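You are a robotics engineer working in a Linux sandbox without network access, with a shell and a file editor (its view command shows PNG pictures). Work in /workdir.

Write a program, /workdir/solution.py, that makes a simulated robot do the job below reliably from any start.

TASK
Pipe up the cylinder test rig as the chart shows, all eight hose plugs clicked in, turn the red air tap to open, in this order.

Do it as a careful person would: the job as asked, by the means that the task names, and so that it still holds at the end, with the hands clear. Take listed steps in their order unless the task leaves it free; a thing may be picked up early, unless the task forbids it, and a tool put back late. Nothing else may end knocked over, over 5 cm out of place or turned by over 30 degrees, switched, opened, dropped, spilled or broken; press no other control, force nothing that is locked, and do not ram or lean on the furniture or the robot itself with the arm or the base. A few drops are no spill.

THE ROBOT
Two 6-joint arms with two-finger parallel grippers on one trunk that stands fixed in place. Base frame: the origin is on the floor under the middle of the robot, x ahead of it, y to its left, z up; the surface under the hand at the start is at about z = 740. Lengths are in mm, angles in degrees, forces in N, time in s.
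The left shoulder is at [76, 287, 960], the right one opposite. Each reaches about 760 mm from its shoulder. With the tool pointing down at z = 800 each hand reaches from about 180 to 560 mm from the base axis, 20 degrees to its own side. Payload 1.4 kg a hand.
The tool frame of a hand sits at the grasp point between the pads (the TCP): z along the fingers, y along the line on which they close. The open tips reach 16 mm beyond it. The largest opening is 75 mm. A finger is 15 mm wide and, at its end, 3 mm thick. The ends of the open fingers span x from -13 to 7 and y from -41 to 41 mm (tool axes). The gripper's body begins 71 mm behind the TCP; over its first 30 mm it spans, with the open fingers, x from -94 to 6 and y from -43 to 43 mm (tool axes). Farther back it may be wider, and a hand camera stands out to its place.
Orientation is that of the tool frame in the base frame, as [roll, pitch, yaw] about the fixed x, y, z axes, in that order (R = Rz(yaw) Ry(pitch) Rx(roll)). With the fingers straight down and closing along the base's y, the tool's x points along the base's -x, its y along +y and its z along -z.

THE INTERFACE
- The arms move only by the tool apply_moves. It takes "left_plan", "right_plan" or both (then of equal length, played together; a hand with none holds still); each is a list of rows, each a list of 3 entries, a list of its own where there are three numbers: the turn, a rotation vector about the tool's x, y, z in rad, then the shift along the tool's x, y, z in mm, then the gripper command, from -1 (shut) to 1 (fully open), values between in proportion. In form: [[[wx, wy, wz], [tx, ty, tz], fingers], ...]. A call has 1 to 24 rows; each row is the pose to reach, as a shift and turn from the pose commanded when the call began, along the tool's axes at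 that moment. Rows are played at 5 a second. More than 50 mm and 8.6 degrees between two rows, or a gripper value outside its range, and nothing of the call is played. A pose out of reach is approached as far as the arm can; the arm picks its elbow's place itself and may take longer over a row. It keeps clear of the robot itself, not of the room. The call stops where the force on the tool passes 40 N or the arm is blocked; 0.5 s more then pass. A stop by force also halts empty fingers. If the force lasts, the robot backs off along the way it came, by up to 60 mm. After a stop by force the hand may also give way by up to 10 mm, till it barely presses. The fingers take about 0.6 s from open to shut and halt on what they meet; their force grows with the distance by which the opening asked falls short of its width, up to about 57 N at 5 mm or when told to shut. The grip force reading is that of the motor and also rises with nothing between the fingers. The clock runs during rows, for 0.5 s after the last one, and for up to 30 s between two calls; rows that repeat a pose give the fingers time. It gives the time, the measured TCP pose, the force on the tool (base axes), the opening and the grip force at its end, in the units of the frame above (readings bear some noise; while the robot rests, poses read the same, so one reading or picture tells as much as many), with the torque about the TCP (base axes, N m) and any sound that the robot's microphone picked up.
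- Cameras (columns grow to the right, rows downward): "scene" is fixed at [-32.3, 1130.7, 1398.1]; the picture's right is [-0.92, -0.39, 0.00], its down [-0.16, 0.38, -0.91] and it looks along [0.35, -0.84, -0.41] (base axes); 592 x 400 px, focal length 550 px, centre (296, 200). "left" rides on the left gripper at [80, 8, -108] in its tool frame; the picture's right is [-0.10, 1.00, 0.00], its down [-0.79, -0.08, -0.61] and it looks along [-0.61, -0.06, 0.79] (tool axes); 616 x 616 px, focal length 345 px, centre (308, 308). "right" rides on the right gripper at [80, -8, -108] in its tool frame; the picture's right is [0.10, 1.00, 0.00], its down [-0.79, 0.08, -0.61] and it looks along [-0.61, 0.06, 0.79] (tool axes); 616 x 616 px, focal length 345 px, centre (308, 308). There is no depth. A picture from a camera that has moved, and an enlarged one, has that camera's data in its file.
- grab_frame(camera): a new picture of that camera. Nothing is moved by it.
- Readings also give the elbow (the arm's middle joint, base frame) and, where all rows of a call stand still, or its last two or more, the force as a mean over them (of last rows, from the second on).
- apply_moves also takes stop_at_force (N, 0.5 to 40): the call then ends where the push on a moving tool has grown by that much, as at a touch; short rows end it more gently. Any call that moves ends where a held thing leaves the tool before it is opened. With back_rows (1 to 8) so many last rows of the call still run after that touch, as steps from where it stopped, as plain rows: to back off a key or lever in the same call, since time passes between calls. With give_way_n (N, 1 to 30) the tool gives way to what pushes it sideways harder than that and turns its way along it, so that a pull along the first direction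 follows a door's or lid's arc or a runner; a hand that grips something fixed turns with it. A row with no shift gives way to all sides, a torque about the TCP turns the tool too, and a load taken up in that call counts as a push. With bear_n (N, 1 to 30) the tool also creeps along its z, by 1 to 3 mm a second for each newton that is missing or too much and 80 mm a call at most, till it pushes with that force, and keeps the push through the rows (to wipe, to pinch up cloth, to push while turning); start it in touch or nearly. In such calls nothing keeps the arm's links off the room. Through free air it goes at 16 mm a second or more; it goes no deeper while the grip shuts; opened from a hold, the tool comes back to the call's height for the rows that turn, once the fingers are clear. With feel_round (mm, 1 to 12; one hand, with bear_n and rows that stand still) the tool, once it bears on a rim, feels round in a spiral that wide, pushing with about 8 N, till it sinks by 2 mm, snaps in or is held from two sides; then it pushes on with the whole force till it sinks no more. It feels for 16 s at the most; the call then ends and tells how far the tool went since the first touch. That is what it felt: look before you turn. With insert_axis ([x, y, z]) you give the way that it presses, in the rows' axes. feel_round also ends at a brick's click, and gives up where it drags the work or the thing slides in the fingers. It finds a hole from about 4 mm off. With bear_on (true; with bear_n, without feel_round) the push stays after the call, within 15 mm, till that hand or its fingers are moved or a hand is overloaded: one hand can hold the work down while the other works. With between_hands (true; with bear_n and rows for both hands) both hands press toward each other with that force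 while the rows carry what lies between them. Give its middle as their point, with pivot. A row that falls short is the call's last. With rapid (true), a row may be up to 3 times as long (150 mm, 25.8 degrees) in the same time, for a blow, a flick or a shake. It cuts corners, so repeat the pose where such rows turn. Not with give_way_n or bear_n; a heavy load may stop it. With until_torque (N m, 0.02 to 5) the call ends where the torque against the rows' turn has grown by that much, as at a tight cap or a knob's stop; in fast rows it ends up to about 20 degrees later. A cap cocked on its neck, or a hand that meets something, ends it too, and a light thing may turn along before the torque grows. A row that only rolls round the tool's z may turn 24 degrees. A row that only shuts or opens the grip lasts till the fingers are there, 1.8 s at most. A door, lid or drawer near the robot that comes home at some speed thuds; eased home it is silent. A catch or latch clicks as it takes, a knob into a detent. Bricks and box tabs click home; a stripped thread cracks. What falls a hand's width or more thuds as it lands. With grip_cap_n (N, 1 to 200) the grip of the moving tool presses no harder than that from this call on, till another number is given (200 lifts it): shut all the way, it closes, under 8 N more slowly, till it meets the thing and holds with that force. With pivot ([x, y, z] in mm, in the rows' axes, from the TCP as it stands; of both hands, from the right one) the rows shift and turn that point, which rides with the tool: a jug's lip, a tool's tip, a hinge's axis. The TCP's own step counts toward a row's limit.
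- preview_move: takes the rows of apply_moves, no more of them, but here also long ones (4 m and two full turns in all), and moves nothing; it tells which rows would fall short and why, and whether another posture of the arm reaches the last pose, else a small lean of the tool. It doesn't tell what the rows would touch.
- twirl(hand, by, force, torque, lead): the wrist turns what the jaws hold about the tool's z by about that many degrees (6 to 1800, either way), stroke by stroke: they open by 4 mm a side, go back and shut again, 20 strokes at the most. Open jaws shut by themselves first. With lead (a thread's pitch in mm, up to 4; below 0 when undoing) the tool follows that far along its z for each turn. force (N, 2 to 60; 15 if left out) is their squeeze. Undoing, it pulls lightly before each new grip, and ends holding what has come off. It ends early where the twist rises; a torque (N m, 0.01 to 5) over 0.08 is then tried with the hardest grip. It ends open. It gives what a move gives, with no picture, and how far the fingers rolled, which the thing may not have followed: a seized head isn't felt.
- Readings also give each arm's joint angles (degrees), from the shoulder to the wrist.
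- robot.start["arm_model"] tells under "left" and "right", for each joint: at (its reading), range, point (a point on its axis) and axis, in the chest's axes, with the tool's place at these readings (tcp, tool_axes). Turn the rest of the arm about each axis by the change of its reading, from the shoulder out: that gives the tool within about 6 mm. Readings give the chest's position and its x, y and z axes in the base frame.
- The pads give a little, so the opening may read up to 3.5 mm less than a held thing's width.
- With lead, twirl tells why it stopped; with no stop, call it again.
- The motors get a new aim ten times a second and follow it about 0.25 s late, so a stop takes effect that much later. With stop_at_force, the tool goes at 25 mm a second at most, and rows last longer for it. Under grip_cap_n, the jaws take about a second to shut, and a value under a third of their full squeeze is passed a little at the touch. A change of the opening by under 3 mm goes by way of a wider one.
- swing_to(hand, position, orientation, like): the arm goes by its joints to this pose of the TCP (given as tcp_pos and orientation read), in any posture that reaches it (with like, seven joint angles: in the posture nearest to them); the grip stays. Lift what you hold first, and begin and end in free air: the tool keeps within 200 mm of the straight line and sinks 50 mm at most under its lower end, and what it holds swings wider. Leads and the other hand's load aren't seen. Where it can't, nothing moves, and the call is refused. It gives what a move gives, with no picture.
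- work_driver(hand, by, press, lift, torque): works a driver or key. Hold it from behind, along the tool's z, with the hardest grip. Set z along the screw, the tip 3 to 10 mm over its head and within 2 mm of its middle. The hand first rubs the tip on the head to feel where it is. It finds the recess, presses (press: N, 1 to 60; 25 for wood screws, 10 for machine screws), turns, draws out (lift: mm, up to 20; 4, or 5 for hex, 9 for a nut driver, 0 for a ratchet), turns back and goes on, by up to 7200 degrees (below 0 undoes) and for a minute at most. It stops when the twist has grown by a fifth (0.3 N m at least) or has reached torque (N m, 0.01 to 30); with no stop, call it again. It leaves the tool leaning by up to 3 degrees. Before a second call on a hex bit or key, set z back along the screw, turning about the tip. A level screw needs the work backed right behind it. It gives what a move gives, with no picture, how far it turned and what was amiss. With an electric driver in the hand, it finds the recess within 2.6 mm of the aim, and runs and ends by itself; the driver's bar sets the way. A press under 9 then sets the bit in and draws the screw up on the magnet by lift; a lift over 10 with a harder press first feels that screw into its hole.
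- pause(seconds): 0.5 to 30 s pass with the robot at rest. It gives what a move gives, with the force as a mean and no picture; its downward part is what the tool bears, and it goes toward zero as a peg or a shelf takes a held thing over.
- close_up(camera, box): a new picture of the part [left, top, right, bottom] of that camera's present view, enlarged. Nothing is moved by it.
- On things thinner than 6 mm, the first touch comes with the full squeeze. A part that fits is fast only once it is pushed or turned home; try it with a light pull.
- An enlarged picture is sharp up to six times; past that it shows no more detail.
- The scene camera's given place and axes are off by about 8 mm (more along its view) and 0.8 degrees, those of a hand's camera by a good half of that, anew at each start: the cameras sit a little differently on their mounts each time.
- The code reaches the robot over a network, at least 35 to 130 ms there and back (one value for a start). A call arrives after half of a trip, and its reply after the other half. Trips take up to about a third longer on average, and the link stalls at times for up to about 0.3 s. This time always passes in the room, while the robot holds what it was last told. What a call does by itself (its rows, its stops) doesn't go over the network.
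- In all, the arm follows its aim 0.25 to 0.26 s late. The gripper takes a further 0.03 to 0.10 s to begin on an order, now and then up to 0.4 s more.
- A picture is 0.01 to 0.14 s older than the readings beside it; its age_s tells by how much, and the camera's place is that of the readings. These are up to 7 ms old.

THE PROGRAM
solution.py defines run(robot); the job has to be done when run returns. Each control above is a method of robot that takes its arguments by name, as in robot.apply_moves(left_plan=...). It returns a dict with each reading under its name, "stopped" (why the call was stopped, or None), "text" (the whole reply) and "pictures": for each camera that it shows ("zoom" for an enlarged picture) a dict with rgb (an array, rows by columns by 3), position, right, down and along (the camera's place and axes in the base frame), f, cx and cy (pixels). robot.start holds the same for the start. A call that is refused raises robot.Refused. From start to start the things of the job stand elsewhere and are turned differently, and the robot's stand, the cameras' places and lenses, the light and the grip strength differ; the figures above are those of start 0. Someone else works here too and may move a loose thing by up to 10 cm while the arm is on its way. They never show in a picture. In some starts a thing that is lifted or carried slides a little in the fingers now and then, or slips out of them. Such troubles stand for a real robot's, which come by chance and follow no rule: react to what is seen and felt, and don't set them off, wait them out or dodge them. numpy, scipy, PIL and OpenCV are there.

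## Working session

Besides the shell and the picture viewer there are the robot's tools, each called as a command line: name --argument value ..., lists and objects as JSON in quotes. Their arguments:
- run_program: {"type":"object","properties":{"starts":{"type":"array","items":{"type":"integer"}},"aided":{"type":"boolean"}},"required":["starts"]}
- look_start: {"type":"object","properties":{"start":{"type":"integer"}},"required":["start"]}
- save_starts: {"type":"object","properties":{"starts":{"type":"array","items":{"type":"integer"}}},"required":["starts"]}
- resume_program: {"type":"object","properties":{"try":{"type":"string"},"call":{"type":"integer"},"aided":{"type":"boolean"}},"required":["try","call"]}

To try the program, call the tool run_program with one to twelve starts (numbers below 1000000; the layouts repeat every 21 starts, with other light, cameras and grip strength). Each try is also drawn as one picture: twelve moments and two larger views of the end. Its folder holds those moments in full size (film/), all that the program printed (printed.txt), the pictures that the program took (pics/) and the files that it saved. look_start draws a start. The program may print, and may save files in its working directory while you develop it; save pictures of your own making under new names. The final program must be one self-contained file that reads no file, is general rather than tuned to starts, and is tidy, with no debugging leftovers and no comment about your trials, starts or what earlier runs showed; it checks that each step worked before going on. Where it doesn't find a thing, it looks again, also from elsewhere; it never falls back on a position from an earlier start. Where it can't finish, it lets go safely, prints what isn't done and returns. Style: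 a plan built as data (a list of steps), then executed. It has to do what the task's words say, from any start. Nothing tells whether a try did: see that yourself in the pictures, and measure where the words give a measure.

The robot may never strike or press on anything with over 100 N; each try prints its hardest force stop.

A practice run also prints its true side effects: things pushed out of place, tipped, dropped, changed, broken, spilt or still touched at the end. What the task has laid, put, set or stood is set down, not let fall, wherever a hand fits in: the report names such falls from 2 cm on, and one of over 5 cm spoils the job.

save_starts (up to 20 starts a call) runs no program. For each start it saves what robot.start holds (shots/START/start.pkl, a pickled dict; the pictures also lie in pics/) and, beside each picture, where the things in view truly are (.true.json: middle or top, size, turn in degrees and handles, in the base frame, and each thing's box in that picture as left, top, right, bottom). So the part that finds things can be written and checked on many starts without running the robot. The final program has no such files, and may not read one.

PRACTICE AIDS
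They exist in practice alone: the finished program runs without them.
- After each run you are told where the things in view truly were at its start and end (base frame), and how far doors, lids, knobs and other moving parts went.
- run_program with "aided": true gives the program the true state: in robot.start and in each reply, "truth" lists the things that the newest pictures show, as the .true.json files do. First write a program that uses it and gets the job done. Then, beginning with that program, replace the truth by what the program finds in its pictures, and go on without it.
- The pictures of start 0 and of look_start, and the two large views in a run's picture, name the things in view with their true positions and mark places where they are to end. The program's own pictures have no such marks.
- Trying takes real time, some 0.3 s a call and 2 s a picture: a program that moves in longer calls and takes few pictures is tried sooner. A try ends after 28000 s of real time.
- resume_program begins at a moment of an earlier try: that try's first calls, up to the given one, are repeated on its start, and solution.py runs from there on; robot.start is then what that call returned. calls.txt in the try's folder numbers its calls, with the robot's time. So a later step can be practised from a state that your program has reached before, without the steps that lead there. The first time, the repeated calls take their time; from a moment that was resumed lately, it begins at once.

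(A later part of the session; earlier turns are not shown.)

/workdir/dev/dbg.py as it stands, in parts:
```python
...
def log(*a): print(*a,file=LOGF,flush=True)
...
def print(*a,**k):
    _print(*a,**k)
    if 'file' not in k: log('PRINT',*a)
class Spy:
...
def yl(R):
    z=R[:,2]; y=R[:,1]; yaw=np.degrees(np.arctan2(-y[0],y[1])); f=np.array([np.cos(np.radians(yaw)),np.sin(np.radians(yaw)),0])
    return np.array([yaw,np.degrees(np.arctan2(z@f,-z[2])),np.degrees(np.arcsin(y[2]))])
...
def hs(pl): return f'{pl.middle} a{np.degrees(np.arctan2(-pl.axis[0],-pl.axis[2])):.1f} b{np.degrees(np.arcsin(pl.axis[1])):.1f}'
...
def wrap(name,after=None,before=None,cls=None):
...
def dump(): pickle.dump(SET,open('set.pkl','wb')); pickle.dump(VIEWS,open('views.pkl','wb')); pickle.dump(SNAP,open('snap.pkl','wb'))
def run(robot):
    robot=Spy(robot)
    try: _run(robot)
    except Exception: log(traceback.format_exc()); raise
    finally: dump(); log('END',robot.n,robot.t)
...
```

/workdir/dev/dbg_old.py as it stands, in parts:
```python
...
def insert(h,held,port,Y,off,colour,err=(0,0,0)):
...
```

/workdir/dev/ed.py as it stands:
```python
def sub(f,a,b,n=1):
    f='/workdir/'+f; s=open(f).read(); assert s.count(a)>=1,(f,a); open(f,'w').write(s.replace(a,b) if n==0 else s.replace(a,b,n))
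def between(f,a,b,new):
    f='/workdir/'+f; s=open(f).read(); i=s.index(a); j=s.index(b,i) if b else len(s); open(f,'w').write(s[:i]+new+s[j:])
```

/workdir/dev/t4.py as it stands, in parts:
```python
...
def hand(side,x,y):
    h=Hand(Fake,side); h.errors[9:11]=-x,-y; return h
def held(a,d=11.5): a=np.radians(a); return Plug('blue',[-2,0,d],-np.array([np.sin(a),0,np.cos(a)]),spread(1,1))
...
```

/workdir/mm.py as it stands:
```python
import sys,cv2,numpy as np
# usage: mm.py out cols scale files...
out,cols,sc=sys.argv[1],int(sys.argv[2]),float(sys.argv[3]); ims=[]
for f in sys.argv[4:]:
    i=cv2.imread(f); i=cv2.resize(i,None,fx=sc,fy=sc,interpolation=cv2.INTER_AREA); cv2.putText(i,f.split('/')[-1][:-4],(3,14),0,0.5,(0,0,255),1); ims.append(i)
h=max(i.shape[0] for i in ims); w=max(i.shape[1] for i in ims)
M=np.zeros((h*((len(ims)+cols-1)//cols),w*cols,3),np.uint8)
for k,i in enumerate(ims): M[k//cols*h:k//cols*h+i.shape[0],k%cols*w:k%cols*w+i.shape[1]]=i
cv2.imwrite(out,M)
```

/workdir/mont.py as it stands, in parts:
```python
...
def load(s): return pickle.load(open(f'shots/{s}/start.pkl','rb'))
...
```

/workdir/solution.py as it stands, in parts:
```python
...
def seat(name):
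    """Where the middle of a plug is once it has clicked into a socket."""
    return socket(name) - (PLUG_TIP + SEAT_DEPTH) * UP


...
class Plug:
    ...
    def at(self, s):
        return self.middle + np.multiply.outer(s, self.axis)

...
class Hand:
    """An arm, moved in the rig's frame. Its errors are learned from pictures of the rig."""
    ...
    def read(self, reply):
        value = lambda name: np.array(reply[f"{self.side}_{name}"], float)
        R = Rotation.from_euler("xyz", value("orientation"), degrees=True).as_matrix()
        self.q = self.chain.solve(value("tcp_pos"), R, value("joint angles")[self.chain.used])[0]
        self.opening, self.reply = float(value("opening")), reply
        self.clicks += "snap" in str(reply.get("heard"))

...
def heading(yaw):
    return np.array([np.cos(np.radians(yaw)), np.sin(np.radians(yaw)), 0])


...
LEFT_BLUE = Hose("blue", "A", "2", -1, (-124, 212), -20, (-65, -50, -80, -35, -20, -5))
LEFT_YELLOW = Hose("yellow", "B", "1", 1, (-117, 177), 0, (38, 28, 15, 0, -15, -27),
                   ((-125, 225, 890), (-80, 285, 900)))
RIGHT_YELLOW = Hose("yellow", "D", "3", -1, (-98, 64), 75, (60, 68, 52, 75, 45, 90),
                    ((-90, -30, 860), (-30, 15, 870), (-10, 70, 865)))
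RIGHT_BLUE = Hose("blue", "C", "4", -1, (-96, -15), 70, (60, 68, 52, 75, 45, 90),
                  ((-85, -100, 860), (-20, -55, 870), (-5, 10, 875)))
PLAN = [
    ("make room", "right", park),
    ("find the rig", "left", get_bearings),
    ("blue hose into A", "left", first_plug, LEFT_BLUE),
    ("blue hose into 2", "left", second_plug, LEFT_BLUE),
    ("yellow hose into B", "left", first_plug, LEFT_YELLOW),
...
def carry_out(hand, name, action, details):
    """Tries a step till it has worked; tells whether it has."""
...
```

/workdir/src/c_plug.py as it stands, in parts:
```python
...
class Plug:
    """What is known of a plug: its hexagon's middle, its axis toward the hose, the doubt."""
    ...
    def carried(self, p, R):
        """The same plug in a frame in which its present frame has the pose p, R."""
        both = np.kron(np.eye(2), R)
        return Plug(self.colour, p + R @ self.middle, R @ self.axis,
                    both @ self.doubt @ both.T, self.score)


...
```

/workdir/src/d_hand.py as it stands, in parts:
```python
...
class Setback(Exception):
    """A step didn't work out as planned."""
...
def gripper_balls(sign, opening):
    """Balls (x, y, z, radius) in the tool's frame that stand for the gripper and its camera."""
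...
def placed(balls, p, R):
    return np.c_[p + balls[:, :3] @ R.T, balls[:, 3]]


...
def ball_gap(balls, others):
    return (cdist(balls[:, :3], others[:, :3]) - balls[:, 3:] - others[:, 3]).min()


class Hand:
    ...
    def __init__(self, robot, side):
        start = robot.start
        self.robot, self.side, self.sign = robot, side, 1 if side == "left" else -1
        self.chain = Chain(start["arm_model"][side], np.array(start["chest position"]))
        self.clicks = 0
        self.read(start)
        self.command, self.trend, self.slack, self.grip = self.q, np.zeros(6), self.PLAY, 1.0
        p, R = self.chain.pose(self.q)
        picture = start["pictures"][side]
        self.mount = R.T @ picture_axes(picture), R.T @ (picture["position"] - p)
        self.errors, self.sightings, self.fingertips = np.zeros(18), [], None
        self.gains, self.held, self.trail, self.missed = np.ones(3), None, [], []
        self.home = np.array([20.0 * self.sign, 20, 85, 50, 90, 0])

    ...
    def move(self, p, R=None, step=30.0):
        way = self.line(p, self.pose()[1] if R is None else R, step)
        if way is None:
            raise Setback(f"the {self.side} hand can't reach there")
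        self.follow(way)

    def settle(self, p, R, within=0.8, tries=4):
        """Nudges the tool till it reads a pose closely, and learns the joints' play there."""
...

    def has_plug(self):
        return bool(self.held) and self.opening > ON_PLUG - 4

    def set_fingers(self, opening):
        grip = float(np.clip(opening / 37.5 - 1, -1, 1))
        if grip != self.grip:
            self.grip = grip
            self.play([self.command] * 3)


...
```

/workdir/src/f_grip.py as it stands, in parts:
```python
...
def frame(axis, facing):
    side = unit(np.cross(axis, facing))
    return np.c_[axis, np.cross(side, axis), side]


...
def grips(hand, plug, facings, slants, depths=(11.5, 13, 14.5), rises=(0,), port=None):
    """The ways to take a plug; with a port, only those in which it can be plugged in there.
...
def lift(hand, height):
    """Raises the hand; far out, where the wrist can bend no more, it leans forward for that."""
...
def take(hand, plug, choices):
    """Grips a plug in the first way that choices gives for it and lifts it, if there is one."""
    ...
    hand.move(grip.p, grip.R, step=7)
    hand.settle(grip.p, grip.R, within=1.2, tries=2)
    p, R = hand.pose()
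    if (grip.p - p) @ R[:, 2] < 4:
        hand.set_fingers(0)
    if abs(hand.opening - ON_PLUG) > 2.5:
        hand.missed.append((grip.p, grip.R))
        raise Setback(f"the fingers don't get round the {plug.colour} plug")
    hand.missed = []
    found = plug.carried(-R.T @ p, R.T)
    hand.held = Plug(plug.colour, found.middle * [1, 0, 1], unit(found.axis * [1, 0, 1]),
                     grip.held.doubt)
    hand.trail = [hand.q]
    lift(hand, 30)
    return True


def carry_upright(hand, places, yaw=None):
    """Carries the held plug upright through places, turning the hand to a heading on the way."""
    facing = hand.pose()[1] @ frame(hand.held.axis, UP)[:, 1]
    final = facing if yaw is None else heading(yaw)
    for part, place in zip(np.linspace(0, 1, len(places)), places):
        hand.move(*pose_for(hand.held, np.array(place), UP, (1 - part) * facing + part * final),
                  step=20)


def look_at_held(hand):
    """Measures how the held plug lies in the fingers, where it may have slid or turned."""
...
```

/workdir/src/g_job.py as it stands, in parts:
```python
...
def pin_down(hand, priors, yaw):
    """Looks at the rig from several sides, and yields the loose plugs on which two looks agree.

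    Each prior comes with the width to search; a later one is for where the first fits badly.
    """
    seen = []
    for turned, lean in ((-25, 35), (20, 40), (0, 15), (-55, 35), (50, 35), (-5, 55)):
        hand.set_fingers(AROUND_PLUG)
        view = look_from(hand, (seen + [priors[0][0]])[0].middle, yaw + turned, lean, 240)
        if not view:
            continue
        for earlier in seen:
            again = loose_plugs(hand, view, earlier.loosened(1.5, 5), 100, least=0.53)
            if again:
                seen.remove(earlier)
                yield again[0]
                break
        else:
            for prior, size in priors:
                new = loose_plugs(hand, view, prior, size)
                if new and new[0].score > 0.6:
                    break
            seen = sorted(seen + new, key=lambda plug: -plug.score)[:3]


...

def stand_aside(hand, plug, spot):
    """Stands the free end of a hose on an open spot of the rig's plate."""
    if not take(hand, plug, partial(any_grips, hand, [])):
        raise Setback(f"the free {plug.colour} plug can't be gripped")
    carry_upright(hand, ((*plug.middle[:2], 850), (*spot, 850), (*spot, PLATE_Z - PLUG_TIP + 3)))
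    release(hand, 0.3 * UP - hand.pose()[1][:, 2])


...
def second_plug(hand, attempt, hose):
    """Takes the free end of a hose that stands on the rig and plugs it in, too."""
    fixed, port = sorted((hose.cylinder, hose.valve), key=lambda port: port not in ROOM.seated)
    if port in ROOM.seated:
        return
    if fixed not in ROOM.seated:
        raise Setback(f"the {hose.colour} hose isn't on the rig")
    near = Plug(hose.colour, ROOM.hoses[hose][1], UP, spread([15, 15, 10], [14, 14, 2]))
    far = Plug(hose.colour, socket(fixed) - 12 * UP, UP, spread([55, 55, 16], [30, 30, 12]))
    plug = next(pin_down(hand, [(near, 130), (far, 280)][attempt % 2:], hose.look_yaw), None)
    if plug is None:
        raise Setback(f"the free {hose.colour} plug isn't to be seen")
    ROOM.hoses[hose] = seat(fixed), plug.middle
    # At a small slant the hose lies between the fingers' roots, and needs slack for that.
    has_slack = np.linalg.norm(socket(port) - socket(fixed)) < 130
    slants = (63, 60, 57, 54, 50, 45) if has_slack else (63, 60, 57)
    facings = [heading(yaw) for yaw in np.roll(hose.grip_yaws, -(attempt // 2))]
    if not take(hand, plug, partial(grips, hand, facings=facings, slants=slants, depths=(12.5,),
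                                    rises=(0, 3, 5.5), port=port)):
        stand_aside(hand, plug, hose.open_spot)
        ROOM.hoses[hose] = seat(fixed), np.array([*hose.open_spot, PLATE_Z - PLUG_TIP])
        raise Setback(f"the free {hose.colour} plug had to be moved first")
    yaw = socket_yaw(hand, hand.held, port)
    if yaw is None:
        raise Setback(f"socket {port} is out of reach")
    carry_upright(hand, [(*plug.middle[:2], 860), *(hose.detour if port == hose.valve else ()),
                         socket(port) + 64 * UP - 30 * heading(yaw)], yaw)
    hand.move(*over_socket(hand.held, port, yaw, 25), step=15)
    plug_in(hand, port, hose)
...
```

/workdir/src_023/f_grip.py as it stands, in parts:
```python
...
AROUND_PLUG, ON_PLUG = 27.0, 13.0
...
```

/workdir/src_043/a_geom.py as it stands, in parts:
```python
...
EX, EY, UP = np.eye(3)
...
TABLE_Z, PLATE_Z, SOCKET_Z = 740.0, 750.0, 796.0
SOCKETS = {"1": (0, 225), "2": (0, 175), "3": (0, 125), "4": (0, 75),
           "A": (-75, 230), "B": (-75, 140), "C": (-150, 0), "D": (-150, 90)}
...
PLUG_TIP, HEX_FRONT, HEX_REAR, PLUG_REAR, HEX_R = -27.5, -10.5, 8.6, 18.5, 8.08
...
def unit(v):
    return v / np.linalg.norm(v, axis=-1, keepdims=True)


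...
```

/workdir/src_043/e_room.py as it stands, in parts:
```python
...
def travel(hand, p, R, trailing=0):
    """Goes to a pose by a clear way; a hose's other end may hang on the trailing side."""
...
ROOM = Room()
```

View /workdir/view/a.png

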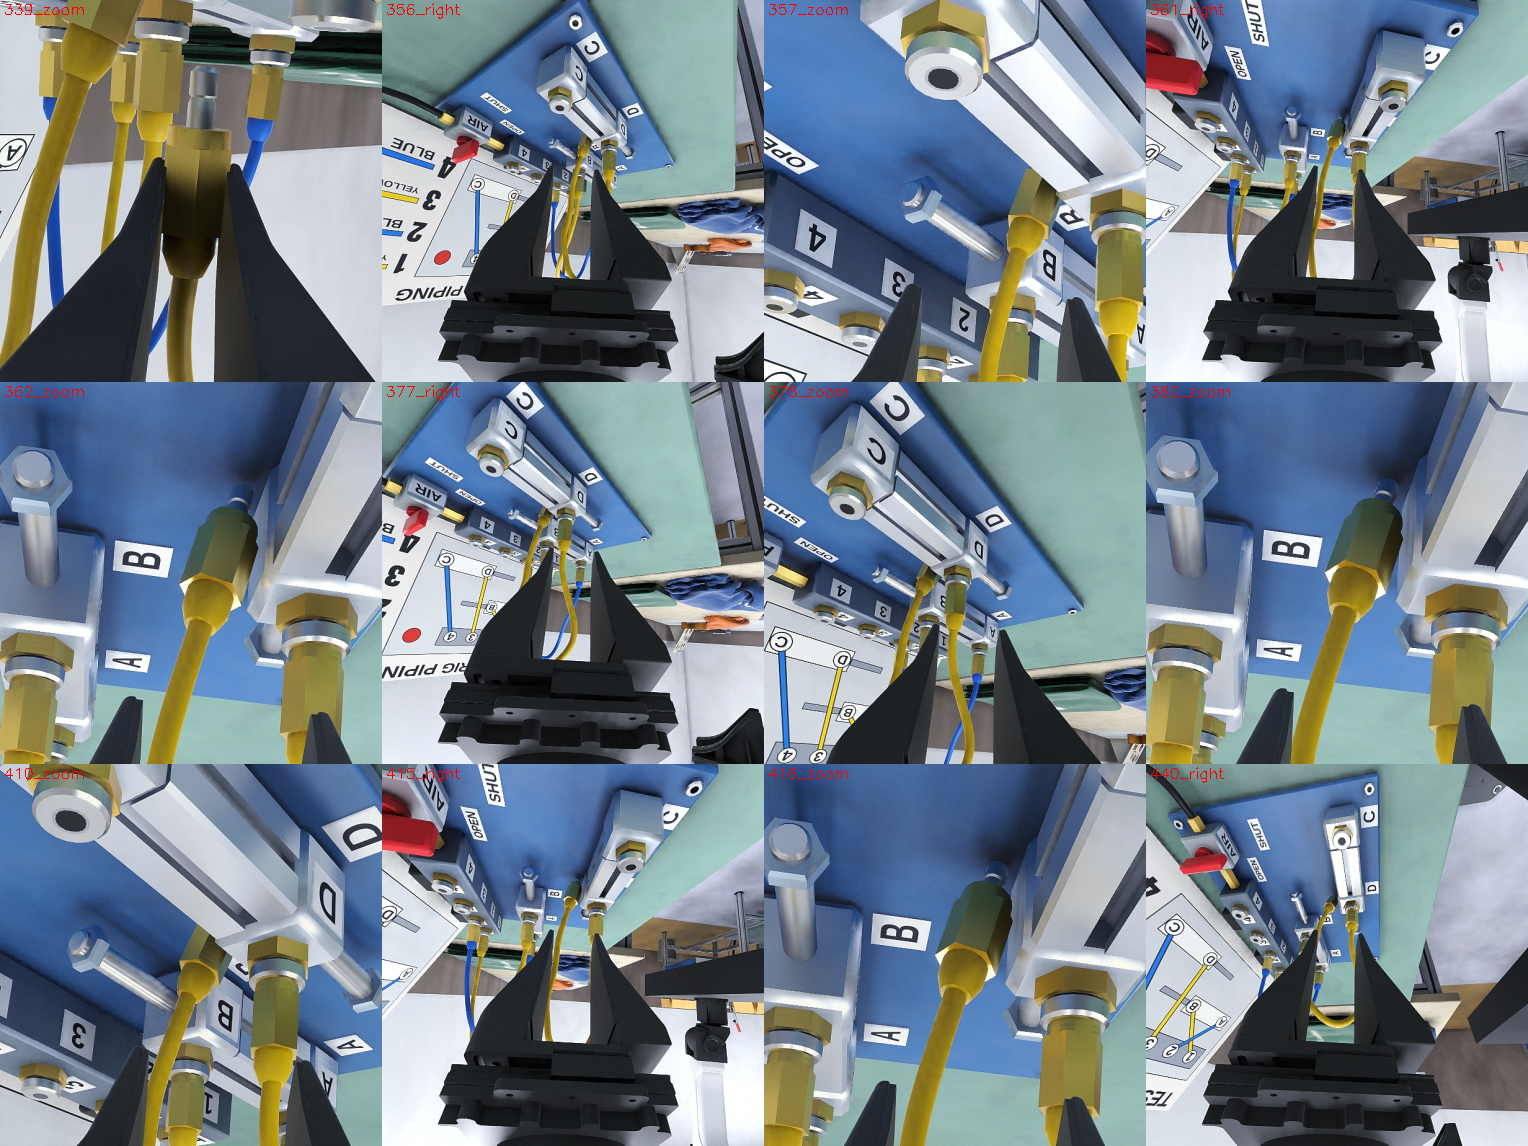

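```bash
cd /workdir; rm -rf src_049; cp -r src src_049; python3 - <<'E'
import sys; sys.path.insert(0,'dev')
from ed import *
f='src/d_hand.py'
sub(f,'''    def has_plug(self):
        return bool(self.held) and self.opening > ON_PLUG - 4
''','''    def hold(self, plug):
        """Notes that the fingers have shut on a plug, which lies so in the tool's frame."""
        self.held, self.width, self.trail, self.missed = plug, self.opening, [self.q], []

    def has_plug(self):
        return bool(self.held) and self.opening > 0.68 * self.width
''')
sub(f,'''        self.gains, self.held, self.trail, self.missed = np.ones(3), None, [], []
''','''        self.gains = np.ones(3)
        self.hold(None)
''')
f='src/f_grip.py'
sub(f,'''    hand.missed = []
    found = plug.carried(-R.T @ p, R.T)
    hand.held = Plug(plug.colour, found.middle * [1, 0, 1], unit(found.axis * [1, 0, 1]),
                     grip.held.doubt)
    hand.trail = [hand.q]
    lift(hand, 30)
    return True
''','''    found = plug.carried(-R.T @ p, R.T)
    hand.hold(Plug(plug.colour, found.middle * [1, 0, 1], unit(found.axis * [1, 0, 1]),
                   grip.held.doubt))
    lift(hand, 30)
    return True


def take_tube(hand, grip):
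    """Shuts the fingers on a hose's tube."""
    hand.set_fingers(AROUND_PLUG)
    travel(hand, grip.p + grip.way_in, grip.R)
    hand.move(grip.p, grip.R, step=10)
    hand.settle(grip.p - 3 * UP, grip.R, tries=2)
    hand.set_fingers(0)
    if hand.opening < 1.5:
        hand.missed.append((grip.p, grip.R))
        raise Setback("the fingers don't get round the tube")
''')
f='src/g_job.py'
sub(f,'''    hand.set_fingers(AROUND_PLUG)
    travel(hand, grip.p + grip.way_in, grip.R)
    hand.move(grip.p, grip.R, step=10)
    hand.settle(grip.p - 3 * UP, grip.R, tries=2)
    hand.set_fingers(0)
    if hand.opening < 1.5:
        hand.missed.append((grip.p, grip.R))
        raise Setback("the fingers don't get round the tube")
    lift(hand, 200)
''','''    take_tube(hand, grip)
    lift(hand, 200)
''')
sub(f,'''def stand_aside(hand, plug, spot):
    """Stands the free end of a hose on an open spot of the rig's plate."""
    if not take(hand, plug, partial(any_grips, hand, [])):
        raise Setback(f"the free {plug.colour} plug can't be gripped")
    carry_upright(hand, ((*plug.middle[:2], 850), (*spot, 850), (*spot, PLATE_Z - PLUG_TIP + 3)))
''','''def grips_above(hand, plug, facings):
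    """Ways to take the tube above a standing plug, those farthest from other tubes first."""
    def crowded(grip):
        fingers = placed(gripper_balls(hand.sign, AROUND_PLUG), grip.p, grip.R)
        return -min(ball_gap(fingers, np.array(tubes)), 8)

    tubes = [(*SOCKETS[port], z, 4) for port in ROOM.seated for z in range(830, 890, 10)]
    return sorted(grips(hand, plug, facings, (63, 75, 50), depths=(7,), rises=(45, 58, 32)),
                  key=crowded)


def stand_aside(hand, plug, spot, facings):
    """Stands the free end of a hose on an open spot of the rig's plate.

    Where the fingers don't get round the plug, they take the tube above it.
    """
    if hand.missed or not take(hand, plug, partial(any_grips, hand, [])):
        ways = grips_above(hand, plug, facings)
        if not ways:
            hand.missed = []
            raise Setback(f"the free {plug.colour} plug can't be gripped")
        take_tube(hand, ways[0])
        hand.hold(ways[0].held)
        lift(hand, 30)
    high = max(850 - np.linalg.norm(hand.held.middle) / 2, plug.middle[2] + 30)
    carry_upright(hand, ((*plug.middle[:2], high), (*spot, high), (*spot, PLATE_Z - PLUG_TIP + 3)))
''')
sub(f,'''    plug = next(pin_down(hand, [(near, 130), (far, 280)][attempt % 2:], hose.look_yaw), None)
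''','''    plug = next(pin_down(hand, [(near, 130), (far, 280)][attempt % 3 // 2:], hose.look_yaw), None)
''')
sub(f,'''    if not take(hand, plug, partial(grips, hand, facings=facings, slants=slants, depths=(12.5,),
                                    rises=(0, 3, 5.5), port=port)):
        stand_aside(hand, plug, hose.open_spot)
''','''    choices = partial(grips, hand, facings=facings, slants=slants, depths=(12.5,),
                      rises=(0, 3, 5.5), port=port)
    if len(hand.missed) > 1 or not take(hand, plug, choices):
        stand_aside(hand, plug, hose.open_spot, facings)
''')
E
cat dev/x4.py; cat mk.sh; python3 - <<'E'
import subprocess
for n in range(312,332): print(n,subprocess.run(['python3','pic.py','052_start125',str(n)],capture_output=True,text=True).stdout.strip()[-14:],end='; ')
E
sed -n '305,330p' runs/052_start125/calls.txt | tr '\n' ';'
```

```text
CASES={(519,-55):('tilt',[8]*8),(469,-155):('tilt',[-8]*8),(569,-205):('tilt',[10,-10,-6,6,11,6,10,-11]),
       (519,-155):('drop','AD'),(469,-55):('drop','BC'),(569,-105):('drop','C')}
def case(h): return CASES[tuple(int(round(v)) for v in h.robot.off[:2])]
ARM={}; DONE=set()
_pi=plug_in
def plug_in(h,port,hose):
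    if case(h)[0]=='tilt' and port not in DONE: DONE.add(port); ARM['tilt']=case(h)[1]['A2B1D3C4'.index(port)]
    return _pi(h,port,hose)
_lah=look_at_held
def look_at_held(h):
    if h.robot.n>820: raise RuntimeError('too long')
    _lah(h)
    if 'tilt' in ARM:
        by=ARM.pop('tilt'); pl=h.held; ax=turn(EY*np.radians(by))@pl.axis
        h.held=Plug(pl.colour,pl.at(PLUG_TIP)-PLUG_TIP*ax,ax,pl.doubt,pl.score); log('  INJECT tilt',by)
_wd=way_down
def way_down(h,hose):
    r=_wd(h,hose)
    if case(h)[0]=='drop' and hose.cylinder in case(h)[1] and hose.cylinder not in DONE and np.linalg.norm(h.pose()[0]-r[0][0])<15:
        DONE.add(hose.cylinder); h.move(*r[1]); h.set_fingers(30); h.robot.pause(seconds=1); h.set_fingers(0); log('  INJECT drop',at(h))
    return r
_look=Hand.look
def look(h):
    if h.robot.n>820: raise RuntimeError('too long')
    return _look(h)
Hand.look=look
#!/bin/bash
cd /workdir; for f in src/[a-y]_*.py; do cat $f; echo; echo; done > solution.py; cat dev/dbg.py "$@" >> solution.py; python3 -m py_compile solution.py
312 s/339_zoom.png; 313 s/339_zoom.png; 314 s/339_zoom.png; 315 /356_right.png; 316 s/357_zoom.png; 317 s/358_zoom.png; 318 s/358_zoom.png; 319 s/358_zoom.png; 320 /361_right.png; 321 s/362_zoom.png; 322 s/362_zoom.png; 323 s/362_zoom.png; 324 s/362_zoom.png; 325 s/362_zoom.png; 326 s/362_zoom.png; 327 s/362_zoom.png; 328 s/362_zoom.png; 329 s/362_zoom.png; 330 s/362_zoom.png; 331 s/362_zoom.png; 305 445.0 s apply_moves;306 445.9 s apply_moves;307 447.3 s apply_moves;308 448.2 s apply_moves;309 449.2 s apply_moves;310 450.6 s apply_moves;311 451.7 s apply_moves;312 452.9 s apply_moves;313 455.2 s apply_moves;314 456.2 s pause;315 456.3 s grab_frame;316 456.5 s close_up;317 456.9 s close_up;318 460.5 s apply_moves;319 461.6 s pause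;320 461.6 s grab_frame;321 461.9 s close_up;322 468.6 s apply_moves;323 470.4 s apply_moves;324 471.6 s apply_moves;325 473.1 s apply_moves;326 474.1 s apply_moves;327 475.1 s apply_moves;328 476.4 s apply_moves;329 477.4 s apply_moves;330 478.8 s apply_moves;
```

save_starts --starts '[125]'

```text
shots/125: start.pkl, pics/000_scene.true.json, pics/000_right.true.json, pics/000_left.true.json
```

```bash
cd /workdir; python3 - <<'E'
import sys; sys.path.insert(0,'dev')
from ed import *
sub('src/g_job.py','''    high = max(850 - np.linalg.norm(hand.held.middle) / 2, plug.middle[2] + 30)
    carry_upright(hand, ((*plug.middle[:2], high), (*spot, high), (*spot, PLATE_Z - PLUG_TIP + 3)))
''','''    carry_upright(hand, ((*plug.middle[:2], 850), (*spot, 850), (*spot, PLATE_Z - PLUG_TIP + 3)))
''')
E
cat > dev/x5.py <<'E'
wrap('take_tube',lambda r,pre,h,g:log(' tube taken',at(h),hs(g.held)),lambda h,g:log(' tube grip',g.p,yl(g.R)))
wrap('stand_aside',lambda r,pre,h,*a:log(' stood aside',at(h)))
FORCED=set()
_pd=pin_down
def pin_down(h,priors,yaw):
    if h.robot.n>900: raise RuntimeError('too long')
    key=len(ROOM.seated)
    if FORCE and key%2 and key not in FORCED:
        FORCED.add(key); h.missed=[(np.zeros(3),np.eye(3))]*2; log('  INJECT missed')
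    return _pd(h,priors,yaw)
_whole=run
def run(robot):
    global FORCE
    FORCE=robot.start['time_s']<5
    if FORCE: return _whole(robot)
    robot=Spy(robot); robot.off=np.array([569.,-55,0]); rep=robot.pause(seconds=.5); robot.start=pickle.load(open('/workdir/shots/125/start.pkl','rb'))
    for s in ('left','right'): h=Hand(robot,s); h.read(rep); h.command=h.q; h.grip=-.28
    ROOM.seated=list('A2B1D')
    ROOM.hoses={LEFT_BLUE:(seat('A'),seat('2')),LEFT_YELLOW:(seat('B'),seat('1')),RIGHT_YELLOW:(seat('D'),np.array([-101.,66,777]))}
    try:
        for name,side,action,*details in PLAN[7:10]:
            if not carry_out(HANDS[side],name,action,details): break
    except Exception: log(traceback.format_exc()); raise
    finally: dump(); log('END',robot.n,robot.t)
E
./mk.sh dev/x5.py; python3 - <<'E'
exec(open('/workdir/solution.py').read().split('# ---- dev helpers')[0])
import pickle
np.set_printoptions(precision=1,suppress=True,linewidth=200)
class R_: pass
S=pickle.load(open('/workdir/shots/125/start.pkl','rb')); r=R_(); r.start=S
for side,hose,seated,pos in (('right',RIGHT_YELLOW,'A2B1D',(-123,93,777)),('right',RIGHT_YELLOW,'A2B1D',(-101,66,777)),('right',RIGHT_BLUE,'A2B1D3C',(-100,-15,777)),('right',RIGHT_BLUE,'A2B1D3C',(-123,0,777)),('left',LEFT_BLUE,'A',(-124,205,777)),('left',LEFT_BLUE,'A',(-102,225,777)),('left',LEFT_YELLOW,'A2B',(-102,160,777))):
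    h=Hand(r,side); h.errors[9:11]=-569,55; ROOM.seated=list(seated)
    g=grips_above(h,Plug('yellow',pos,UP,None),[heading(y) for y in hose.grip_yaws])
    print(hose.cylinder,pos,len(g),[(x.p,np.degrees(np.arctan2(x.facing[1],x.facing[0])).round(),np.degrees(np.arccos(-x.held.axis[2])).round()) for x in g[:3]])
E
```

```text
D (-123, 93, 777) 3 [(array([-127.1,   87.8,  838. ]), np.float64(52.0), np.float64(50.0)), (array([-128.1,   87.9,  836.4]), np.float64(45.0), np.float64(63.0)), (array([-127.7,   88.3,  838. ]), np.float64(45.0), np.float64(50.0))]
D (-101, 66, 777) 48 [(array([-104.6,   59.8,  823.4]), np.float64(60.0), np.float64(63.0)), (array([-103.7,   59.4,  823.4]), np.float64(68.0), np.float64(63.0)), (array([-105.4,   60.4,  823.4]), np.float64(52.0), np.float64(63.0))]
C (-100, -15, 777) 48 [(array([-103.6,  -21.2,  823.4]), np.float64(60.0), np.float64(63.0)), (array([-102.7,  -21.6,  823.4]), np.float64(68.0), np.float64(63.0)), (array([-104.4,  -20.6,  823.4]), np.float64(52.0), np.float64(63.0))]
C (-123, 0, 777) 1 [(array([-127.7,   -4.7,  838. ]), np.float64(45.0), np.float64(50.0))]
A (-124, 205, 777) 48 [(array([-127. ,  211.5,  823.4]), np.float64(-65.0), np.float64(63.0)), (array([-128.6,  210.5,  823.4]), np.float64(-50.0), np.float64(63.0)), (array([-125.2,  212. ,  823.4]), np.float64(-80.0), np.float64(63.0))]
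A (-102, 225, 777) 22 [(array([-108.7,  227.4,  823.4]), np.float64(-20.0), np.float64(63.0)), (array([-109.1,  225.6,  823.4]), np.float64(-5.0), np.float64(63.0)), (array([-108.7,  227.4,  836.4]), np.float64(-20.0), np.float64(63.0))]
B (-102, 160, 777) 47 [(array([-107.6,  155.6,  823.4]), np.float64(38.0), np.float64(63.0)), (array([-108.3,  156.6,  823.4]), np.float64(28.0), np.float64(63.0)), (array([-108.9,  158.2,  823.4]), np.float64(15.0), np.float64(63.0))]
```

resume_program --try "052_start125" --call 314 --aided true

```text
start 125: the program ran to its end; ended at 669 s after 155 calls; force stops 0; side effects: none; picture: runs/054_start125/film.png
truly, at the start (base frame, mm): yellow air hose middle [546.0, 352.0, 744.0]; yellow hose plug middle [465.0, 404.0, 748.0], turned 74.0 degrees; yellow hose plug middle [451.0, 352.0, 748.0], turned 74.0 degrees; blue air hose middle [437.0, 276.0, 744.0]; blue hose plug middle [345.0, 298.0, 748.0], turned 93.0 degrees; blue hose plug middle [347.0, 244.0, 748.0], turned 93.0 degrees; yellow air hose middle [446.0, -184.0, 744.0]; yellow hose plug middle [376.0, -129.0, 748.0], turned 58.0 degrees; yellow hose plug middle [348.0, -174.0, 748.0], turned 58.0 degrees; blue air hose middle [587.0, -212.0, 744.0]; blue hose plug middle [492.0, -224.0, 748.0], turned 114.0 degrees; blue hose plug middle [514.0, -273.0, 748.0], turned 113.0 degrees; red air tap middle [566.0, -55.0, 796.0], turned to 0.0 degrees (shut 0.0, open -90.0); valve bonnet middle [381.0, -422.0, 767.0], turned 90.0 degrees; valve bonnet middle [444.0, -419.0, 767.0], turned 85.0 degrees
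truly, at the end (base frame, mm): yellow air hose middle [539.0, 125.0, 895.0]; yellow hose plug middle [569.0, 170.0, 806.0], turned 25.0 degrees; yellow hose plug middle [494.0, 85.0, 806.0], turned 131.0 degrees; blue air hose middle [540.0, 148.0, 895.0]; blue hose plug middle [495.0, 175.0, 807.0], turned 28.0 degrees; blue hose plug middle [569.0, 120.0, 806.0], turned 92.0 degrees; yellow air hose middle [440.0, 28.0, 879.0]; yellow hose plug middle [419.0, 35.0, 806.0], turned 147.0 degrees; yellow hose plug middle [445.0, 18.0, 772.0], turned 150.0 degrees; blue air hose middle [465.0, -294.0, 744.0]; blue hose plug middle [375.0, -238.0, 748.0], turned 76.0 degrees; blue hose plug middle [376.0, -350.0, 748.0], turned 103.0 degrees; red air tap middle [566.0, -55.0, 796.0], turned to 0.0 degrees (shut 0.0, open -90.0); piping chart middle [734.0, 60.0, 873.0], turned -88.0 degrees; blue t-shirt middle [318.0, 653.0, 766.0], its own corners (two of the hem, then the upper outer ends) [[429.0, 600.0, 742.0], [307.0, 577.0, 742.0], [411.0, 723.0, 751.0], [405.0, 525.0, 741.0]], the middle of its top edge [217.0, 619.0, 743.0], 17% lying open; valve bonnet middle [504.0, -422.0, 767.0], turned 92.0 degrees
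truly, parts that move: red air tap turns from 0 (shut) to -90 (open) degrees: 0 at the start, 0 to 0 on the way, 0 at the end
yellow hose into 3: the free yellow plug had to be moved first
yellow hose into 3: the fingers don't get round the tube
yellow hose into 3: the fingers don't get round the tube
yellow hose into 3: the fingers don't get round the tube
yellow hose into 3: the free yellow plug had to be moved first
yellow hose into 3: the free yellow plug had to be moved first
```

```bash
cd /workdir; cut -c1-250 runs/054_start125/log.txt | awk '/STEP yellow/{f=1} f'; ls runs/054_start125/pics | grep png | tr '\n' ' '
```

```text
STEP yellow hose into D right #19 t486
STEP yellow hose into 3 right #19 t486
  travel #21 t491 [-173.4   -8.3  877. ][50. 35.  0.] F[-0. -0.  1.] op27.3 cpu0.2
   loose #24 ['[-116.8   90.5  772.4] az-83 t17 s0.57 d[ 6.2  6.5 -2.6] Ty149t16']
   loose #25 ['[-119.7   86.3  775.9] az-89 t20 s0.65 d[3.3 2.3 0.9] Ty149t16']
  travel #26 t497 [-120.    -0.7  854.8][95. 40. -0.] F[-4. -1.  1.] op27.3 cpu0.3
   loose #29 ['[-123.3   83.2  777.3] az-60 t23 s0.60 d[-0.3 -0.8  2.3] Ty149t16']
 no grip
 no grip
 tube grip [-117.2   60.2  822.9] [60.  75.2 20.2]
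  travel #30 t503 [-134.8   21.8  831.6][60. 75. 21.] F[0. 0. 1.] op27.3 cpu0.3
 tube taken #33 t507 [-117.3   60.3  820.3][60. 75. 20.] F[-2. -1.  2.] op4.5 [38.1  0.  27.4] a63.0 b-0.0
 released #40 t517 [-129.3   14.7  876.1][56. 64. -0.] F[ 2.  2. -1.] op27.3
 stood aside #40 t517 [-129.3   14.7  876.1][56. 64. -0.] F[ 2.  2. -1.] op27.3
PRINT yellow hose into 3: the free yellow plug had to be moved first
 let_go at #40 t517 [-129.3   14.7  876.1][56. 64. -0.] F[ 2.  2. -1.] op27.3 grip -0.28 missed []
  travel #42 t520 [-172.4  -11.6  875.2][50. 35. -0.] F[-1. -0. -2.] op27.3 cpu0.3
   loose #45 ['[-121.2   77.6  772.1] az-74 t12 s0.56 d[1.8 4.6 0.1] Ty148t13']
   loose #46 ['[-124.2   71.6  780.4] az-111 t27 s0.67 d[-1.2 -1.4  8.4] Ty148t13']
  travel #47 t525 [-125.2  -14.3  860.4][94. 40.  0.] F[-3. -0.  0.] op27.3 cpu0.3
   loose #50 ['[-123.3   71.6  775.4] az-58 t20 s0.60 d[-0.3 -1.4  3.4] Ty148t13']
 no grip
 no grip
 tube grip [-117.7   50.9  822.1] [60. 73. 18.]
  travel #51 t532 [-134.8   11.1  834. ][61. 73. 18.] F[1. 1. 2.] op27.3 cpu0.3
PRINT yellow hose into 3: the fingers don't get round the tube
 let_go at #54 t536 [-116.9   51.1  819.9][60. 73. 18.] F[-2. -1.  1.] op0.0 grip -1.0 missed [array([-117.7,   50.9,  822.1])]
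 released #58 t540 [-141.1   -2.8  859.8][60. 73. 18.] F[ 3.  2. -2.] op26.9
  travel #59 t543 [-222.5   14.9  880.9][50. 35.  0.] F[ 1.  1. -1.] op26.9 cpu0.4
   loose #62 ['[-119.6   79.3  778.7] az-130 t31 s0.61 d[3.4 1.3 6.7] Ty149t14', '[-15.3 169.  801.5] az-67 t22 s0.50 d[-15.3 -56.   -4.5] Ty25t1']
  travel #63 t549 [-120.9   -7.   856.8][95. 40.  0.] F[-1.  0.  0.] op26.9 cpu0.3
   loose #66 []
   loose #67 []
   loose #68 ['[-125.1   82.4  772.6] az-41 t24 s0.55 d[-2.1  4.4  0.6] Ty149t14', '[-143.6   59.2  806.6] az102 t53 s0.53 d[  6.4 -30.8   0.6] Ty147t0']
  travel #69 t554 [-151.    -0.6  930.9][75. 15.  0.] F[-0.  0. -2.] op26.9 cpu0.2
   loose #72 []
   loose #73 []
   loose #74 []
   loose #75 ['[-123.5   76.1  779.3] az-62 t16 s0.56 d[-0.5 -1.9  7.3] Ty149t14']
  travel #76 t560 [-220.2   49.9  881.8][20. 35.  0.] F[ 2.  4. -0.] op26.9 cpu0.3
   loose #79 ['[-119.2   78.5  780.7] az-146 t34 s0.55 d[3.8 0.5 8.7] Ty149t14']
 no grip
 tube grip [-141.4   55.9  821.1] [ 90.   82.2 -28.8]
  travel #81 t569 [-145.1   10.7  828.6][ 90.  82. -29.] F[-2. -1.  2.] op26.9 cpu0.5
PRINT yellow hose into 3: the fingers don't get round the tube
 let_go at #84 t573 [-140.9   56.2  818. ][ 90.  82. -29.] F[-1. -2.  2.] op0.0 grip -1.0 missed [array([-117.7,   50.9,  822.1]), array([-141.4,   55.9,  821.1])]
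 released #88 t578 [-145.9   -8.   845.1][ 90.  82. -29.] F[ 3.  2. -3.] op26.9
  travel #89 t582 [-198.    -3.4  882.8][51. 34. -0.] F[ 0. -0. -2.] op26.9 cpu0.4
   loose #92 ['[-117.3   83.6  770.7] az-89 t14 s0.52 d[ 5.7  5.6 -1.3] Ty149t14']
   loose #93 ['[-120.1   78.9  777.7] az-117 t26 s0.68 d[2.9 0.9 5.7] Ty149t14']
  travel #94 t588 [-121.1   -7.   857.2][95. 40. -0.] F[-4.  1. -1.] op26.9 cpu0.3
   loose #97 ['[-122.6   76.1  774.9] az-58 t21 s0.58 d[ 0.4 -1.9  2.9] Ty149t14']
 tube grip [-115.9   54.1  820.9] [68.  76.  17.4]
  travel #98 t593 [-128.9   11.6  829.9][68. 76. 18.] F[1. 0. 2.] op26.9 cpu0.2
PRINT yellow hose into 3: the fingers don't get round the tube
 let_go at #102 t598 [-117.8   54.2  815.5][69. 76. 18.] F[-2.  0.  0.] op0.0 grip -1.0 missed [array([-117.7,   50.9,  822.1]), array([-141.4,   55.9,  821.1]), array([-115.9,   54.1,  820.9])]
 released #106 t603 [-136.8   -2.9  851.3][69. 76. 17.] F[ 4.  2. -4.] op26.9
  travel #107 t606 [-197.    -1.1  875.7][51. 34.  0.] F[ 0.  0. -2.] op26.9 cpu0.3
   loose #110 ['[-117.2   89.9  770.9] az-95 t17 s0.52 d[ 5.8  5.9 -1.1] Ty151t16']
   loose #111 ['[-118.5   86.6  776.4] az-115 t29 s0.63 d[4.5 2.6 4.4] Ty151t16', '[-176.1   49.2  817.6] az93 t4 s0.53 d[-26.1 -40.8  11.6] Ty147t0', '[-69.9 134.1 782.8] az-122 t54 s0.49 d[  5.1  -5.9 -23.2] Ty131t0']
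  travel #112 t611 [-120.1   -1.6  856.4][95. 40. -0.] F[-3. -1.  0.] op26.9 cpu0.2
   loose #115 ['[-122.6   83.7  774.4] az-58 t22 s0.55 d[ 0.4 -0.3  2.4] Ty151t16']
 tube grip [-117.1   62.2  820.8] [52.  71.5 20.8]
  travel #116 t617 [-137.4   26.8  836.4][52. 72. 21.] F[0. 0. 2.] op26.9 cpu0.4
 tube taken #120 t622 [-115.8   63.1  818.3][52. 71. 21.] F[-1. -2.  1.] op4.9 [38.1  0.  27.4] a63.0 b-0.0
 released #127 t632 [-136.8   19.8  875.3][50. 64. -0.] F[ 3.  2. -2.] op26.6
 stood aside #127 t632 [-136.8   19.8  875.3][50. 64. -0.] F[ 3.  2. -2.] op26.6
PRINT yellow hose into 3: the free yellow plug had to be moved first
 let_go at #127 t632 [-136.8   19.8  875.3][50. 64. -0.] F[ 3.  2. -2.] op26.6 grip -0.28 missed []
  travel #129 t635 [-207.6   34.1  862.1][50. 35. -0.] F[-1. -0. -2.] op26.6 cpu0.3
   loose #132 ['[-121.7   76.2  780.9] az-140 t42 s0.61 d[ 1.3 -0.8  8.9] Ty146t14', '[-30.4 150.3 806.1] az-66 t24 s0.54 d[44.6 10.3  0.1] Ty131t0']
  travel #133 t641 [-123.5  -10.   861.9][95. 40.  0.] F[-5. -0. -0.] op26.6 cpu0.4
   loose #136 []
   loose #137 []
   loose #138 ['[-125.3   85.3  769.8] az-34 t20 s0.54 d[-2.3  8.3 -2.2] Ty146t14', '[-144.4   61.8  805.7] az112 t11 s0.49 d[  5.6 -28.2  -0.3] Ty147t0']
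  travel #139 t647 [-153.3   -4.3  932.5][75. 15.  0.] F[ 0. -1. -2.] op26.6 cpu0.3
   loose #142 []
   loose #143 ['[-123.7   78.7  771.7] az-25 t15 s0.63 d[-0.7  1.7 -0.3] Ty146t14']
 no grip
 no grip
 tube grip [-116.5   67.6  821.3] [52.  60.6 14.2]
  travel #144 t654 [-135.5   34.9  845. ][52. 60. 14.] F[-3. -1.  1.] op26.6 cpu0.4
 tube taken #147 t659 [-115.2   68.3  819.7][52. 61. 14.] F[-1. -2.  1.] op4.5 [38.1  0.  27.4] a63.0 b-0.0
 released #154 t668 [-130.8   17.5  877.5][53. 65. -0.] F[ 3.  3. -2.] op27.6
 stood aside #154 t668 [-130.8   17.5  877.5][53. 65. -0.] F[ 3.  3. -2.] op27.6
PRINT yellow hose into 3: the free yellow plug had to be moved first
 let_go at #154 t668 [-130.8   17.5  877.5][53. 65. -0.] F[ 3.  3. -2.] op27.6 grip -0.28 missed []
END 155 668.7
360_right.png 363_right.png 367_right.png 370_right.png 373_right.png 376_right.png 380_right.png 381_zoom.png 382_zoom.png 386_right.png 387_zoom.png 402_right.png 403_zoom.png 404_zoom.png 408_right.png 409_zoom.png 420_right.png 421_zoom.png 424_right.png 425_zoom.png 426_zoom.png 427_zoom.png 431_right.png 432_zoom.png 433_zoom.png 434_zoom.png 435_zoom.png 438_right.png 439_zoom.png 451_right.png 452_zoom.png 453_zoom.png 457_right.png 458_zoom.png 470_right.png 471_zoom.png 472_zoom.png 475_right.png 476_zoom.png 493_right.png 494_zoom.png 497_right.png 498_zoom.png 499_zoom.png 500_zoom.png 503_right.png 504_zoom.png 505_zoom.png 
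```

```bash
cd /workdir; P=runs/052_start125/pics; Q=runs/054_start125/pics; python3 mm.py view/a.png 5 0.5 $P/314_right.png $P/318_right.png $P/328_right.png $P/333_right.png $P/338_right.png $Q/360_right.png $Q/363_right.png $Q/370_right.png $Q/402_right.png $Q/408_right.png runs/054_start125/film/*1[01]*.png 2>&1; ls runs/054_start125/film; for f in runs/043*/log.txt runs/048*/log.txt runs/046*/log.txt; do grep -A4 "STEP yellow hose into 3" $f | grep loose | tail -1 | cut -c1-110; done
```

```text
00_0s.png
01_26s.png
02_68s.png
03_90s.png
04_121s.png
05_153s.png
06_215s.png
07_269s.png
08_336s.png
09_423s.png
10_584s.png
11_669s.png
   loose #293 ['[-96.6  62.4 773.3] az-42 t8 s0.72 d[ 0.4 -2.6  0.3] Ty151t8']
   loose #311 ['[-99.7  66.7 772.8] az-42 t12 s0.72 d[ 0.3 -1.3 -0.2] Ty150t11']
   loose #293 ['[-73.9  50.8 773.7] az174 t7 s0.70 d[ 1.1 -2.2  0.7] Ty151t7']
   loose #275 ['[-97.5  67.4 773.2] az-36 t7 s0.69 d[ 0.5 -1.6  0.2] Ty151t7']
   loose #324 ['[-96.4  54.9 774. ] az-21 t8 s0.72 d[-0.4 -2.1  1. ] Ty-32t8']
   loose #410 ['[-107.3   54.7  772.6] az-43 t9 s0.70 d[ 0.7 -1.3 -0.4] Ty145t8']
   loose #417 ['[-100.2   68.2  776.5] az-38 t12 s0.74 d[-0.2 -1.8  0.5] Ty152t11']
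   loose #352 ['[-98.6  67.5 774.5] az-62 t12 s0.56 d[0.4 0.5 1.5] Ty151t7']
   loose #312 ['[-99.7  66.8 772.9] az-26 t9 s0.69 d[ 0.3 -1.2 -0.1] Ty150t10']
```

View /workdir/view/a.png

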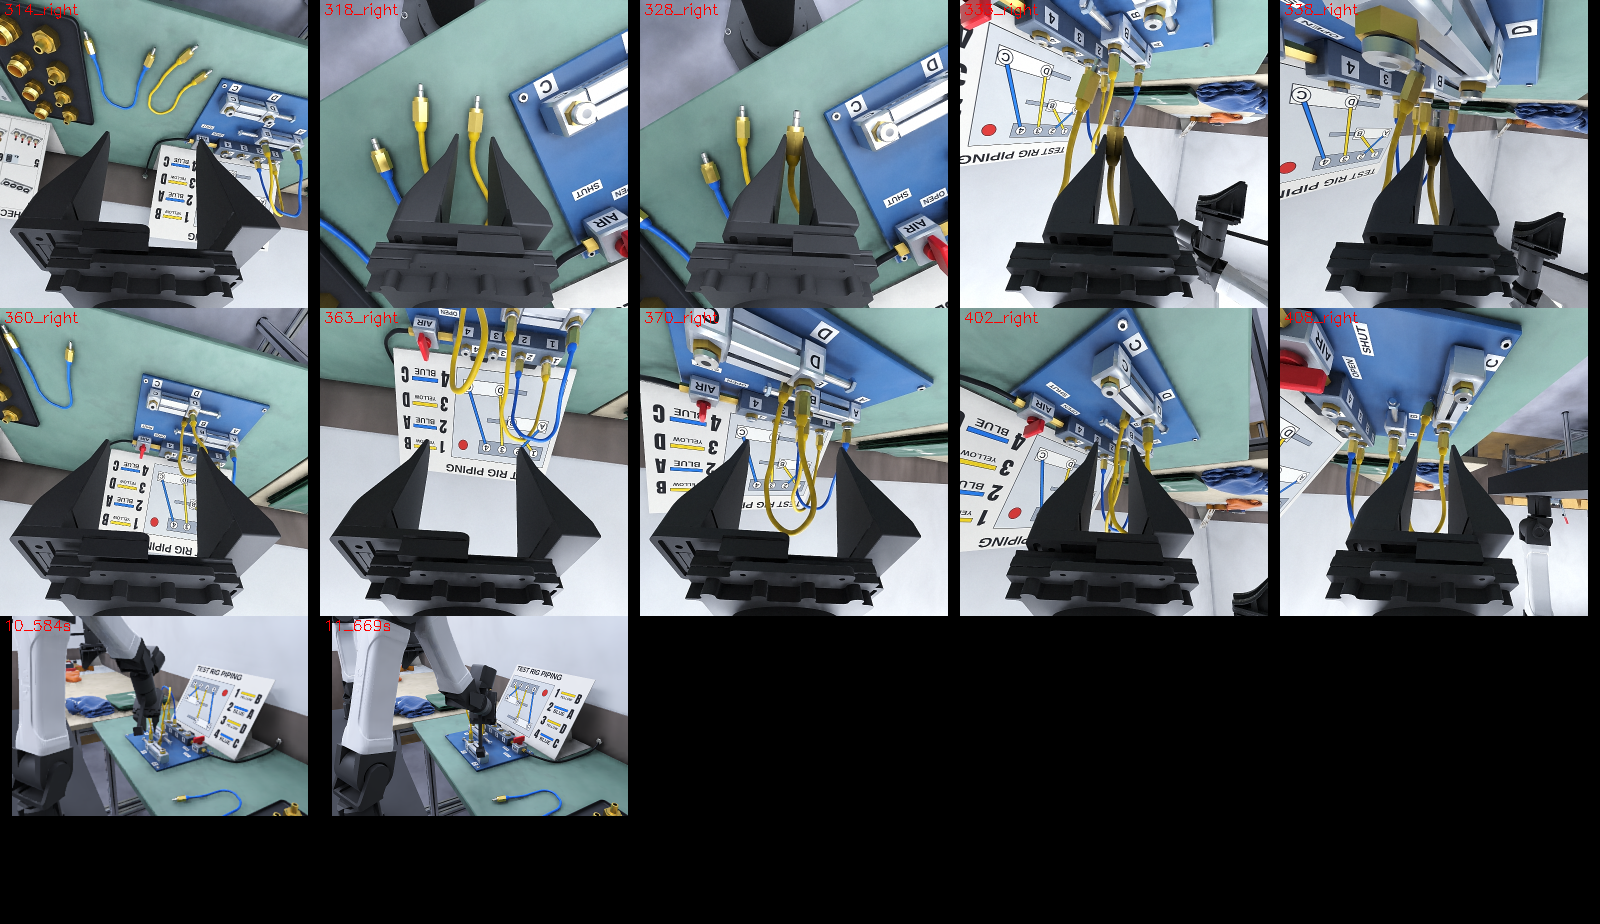

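```bash
cd /workdir; cat > /tmp/t9.py <<'E'
exec(open('/workdir/solution.py').read().split('# ---- dev helpers')[0])
import pickle
class R_: pass
S=pickle.load(open('/workdir/shots/125/start.pkl','rb')); r=R_(); r.start=S
h=Hand(r,'right'); h.errors[9:11]=-569,55; ROOM.seated=list('A2B1D'); hose=RIGHT_YELLOW
F=[heading(y) for y in hose.grip_yaws]
for tilt in (0,12):
  print('tilt',tilt,'x:',*range(-124,-40,7))
  for y in (100,90,80,70,60,45,30):
    row=[]
    for x in range(-124,-40,7):
        ax=unit(UP+np.tan(np.radians(tilt))*unit(np.array([-150-x,90-y,0.])))
        g=next(grips(h,Plug('yellow',[x,y,777],ax,None),F,(63,60,57),depths=(12.5,),rises=(0,3,5.5),port='3'),None)
        row.append('  .' if g is None else '%3.0f'%np.degrees(np.arctan2(g.facing[1],g.facing[0])))
    print(str(y).rjust(4),*row)
E
time python3 /tmp/t9.py
```

```text
tilt 0 x: -124 -117 -110 -103 -96 -89 -82 -75 -68 -61 -54 -47
 100   .   .   .  90   .   .   .  75   .   .   .  68
  90   .   .  90  90   .   .   .  60   .   .   .  60
  80   .   .  90  90  52   .   .  60   .   .  45  60
  70   .   .  90  90  60  60  60  60   .   .  45  60
  60   .   .  90  90  60  60  60  60  68  68  60  60
  45   .   .   .  90  60  60  60  60  60  60  60  60
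  30   .   .   .  90  90  52  60  60  60  60  60  60
tilt 12 x: -124 -117 -110 -103 -96 -89 -82 -75 -68 -61 -54 -47
 100   .   .   .   .  90  90  90  90   .   .   .  90
  90   .   .   .  90  90  90  90  90   .   .   .  90
  80   .   .   .  90  75  75  75  90   .   .   .  90
  70   .   .   .  90  75  75  75  75   .   .   .  75
  60   .   .   .  90  90  90  68  68  90  68  68  75
  45   .   .   .  90  90  90  90  60  60  68  68  68
  30   .   .   .  90  90  90  75  75  68  60  60  60
real	0m6.571s
user	0m6.577s
sys	0m0.096s
```

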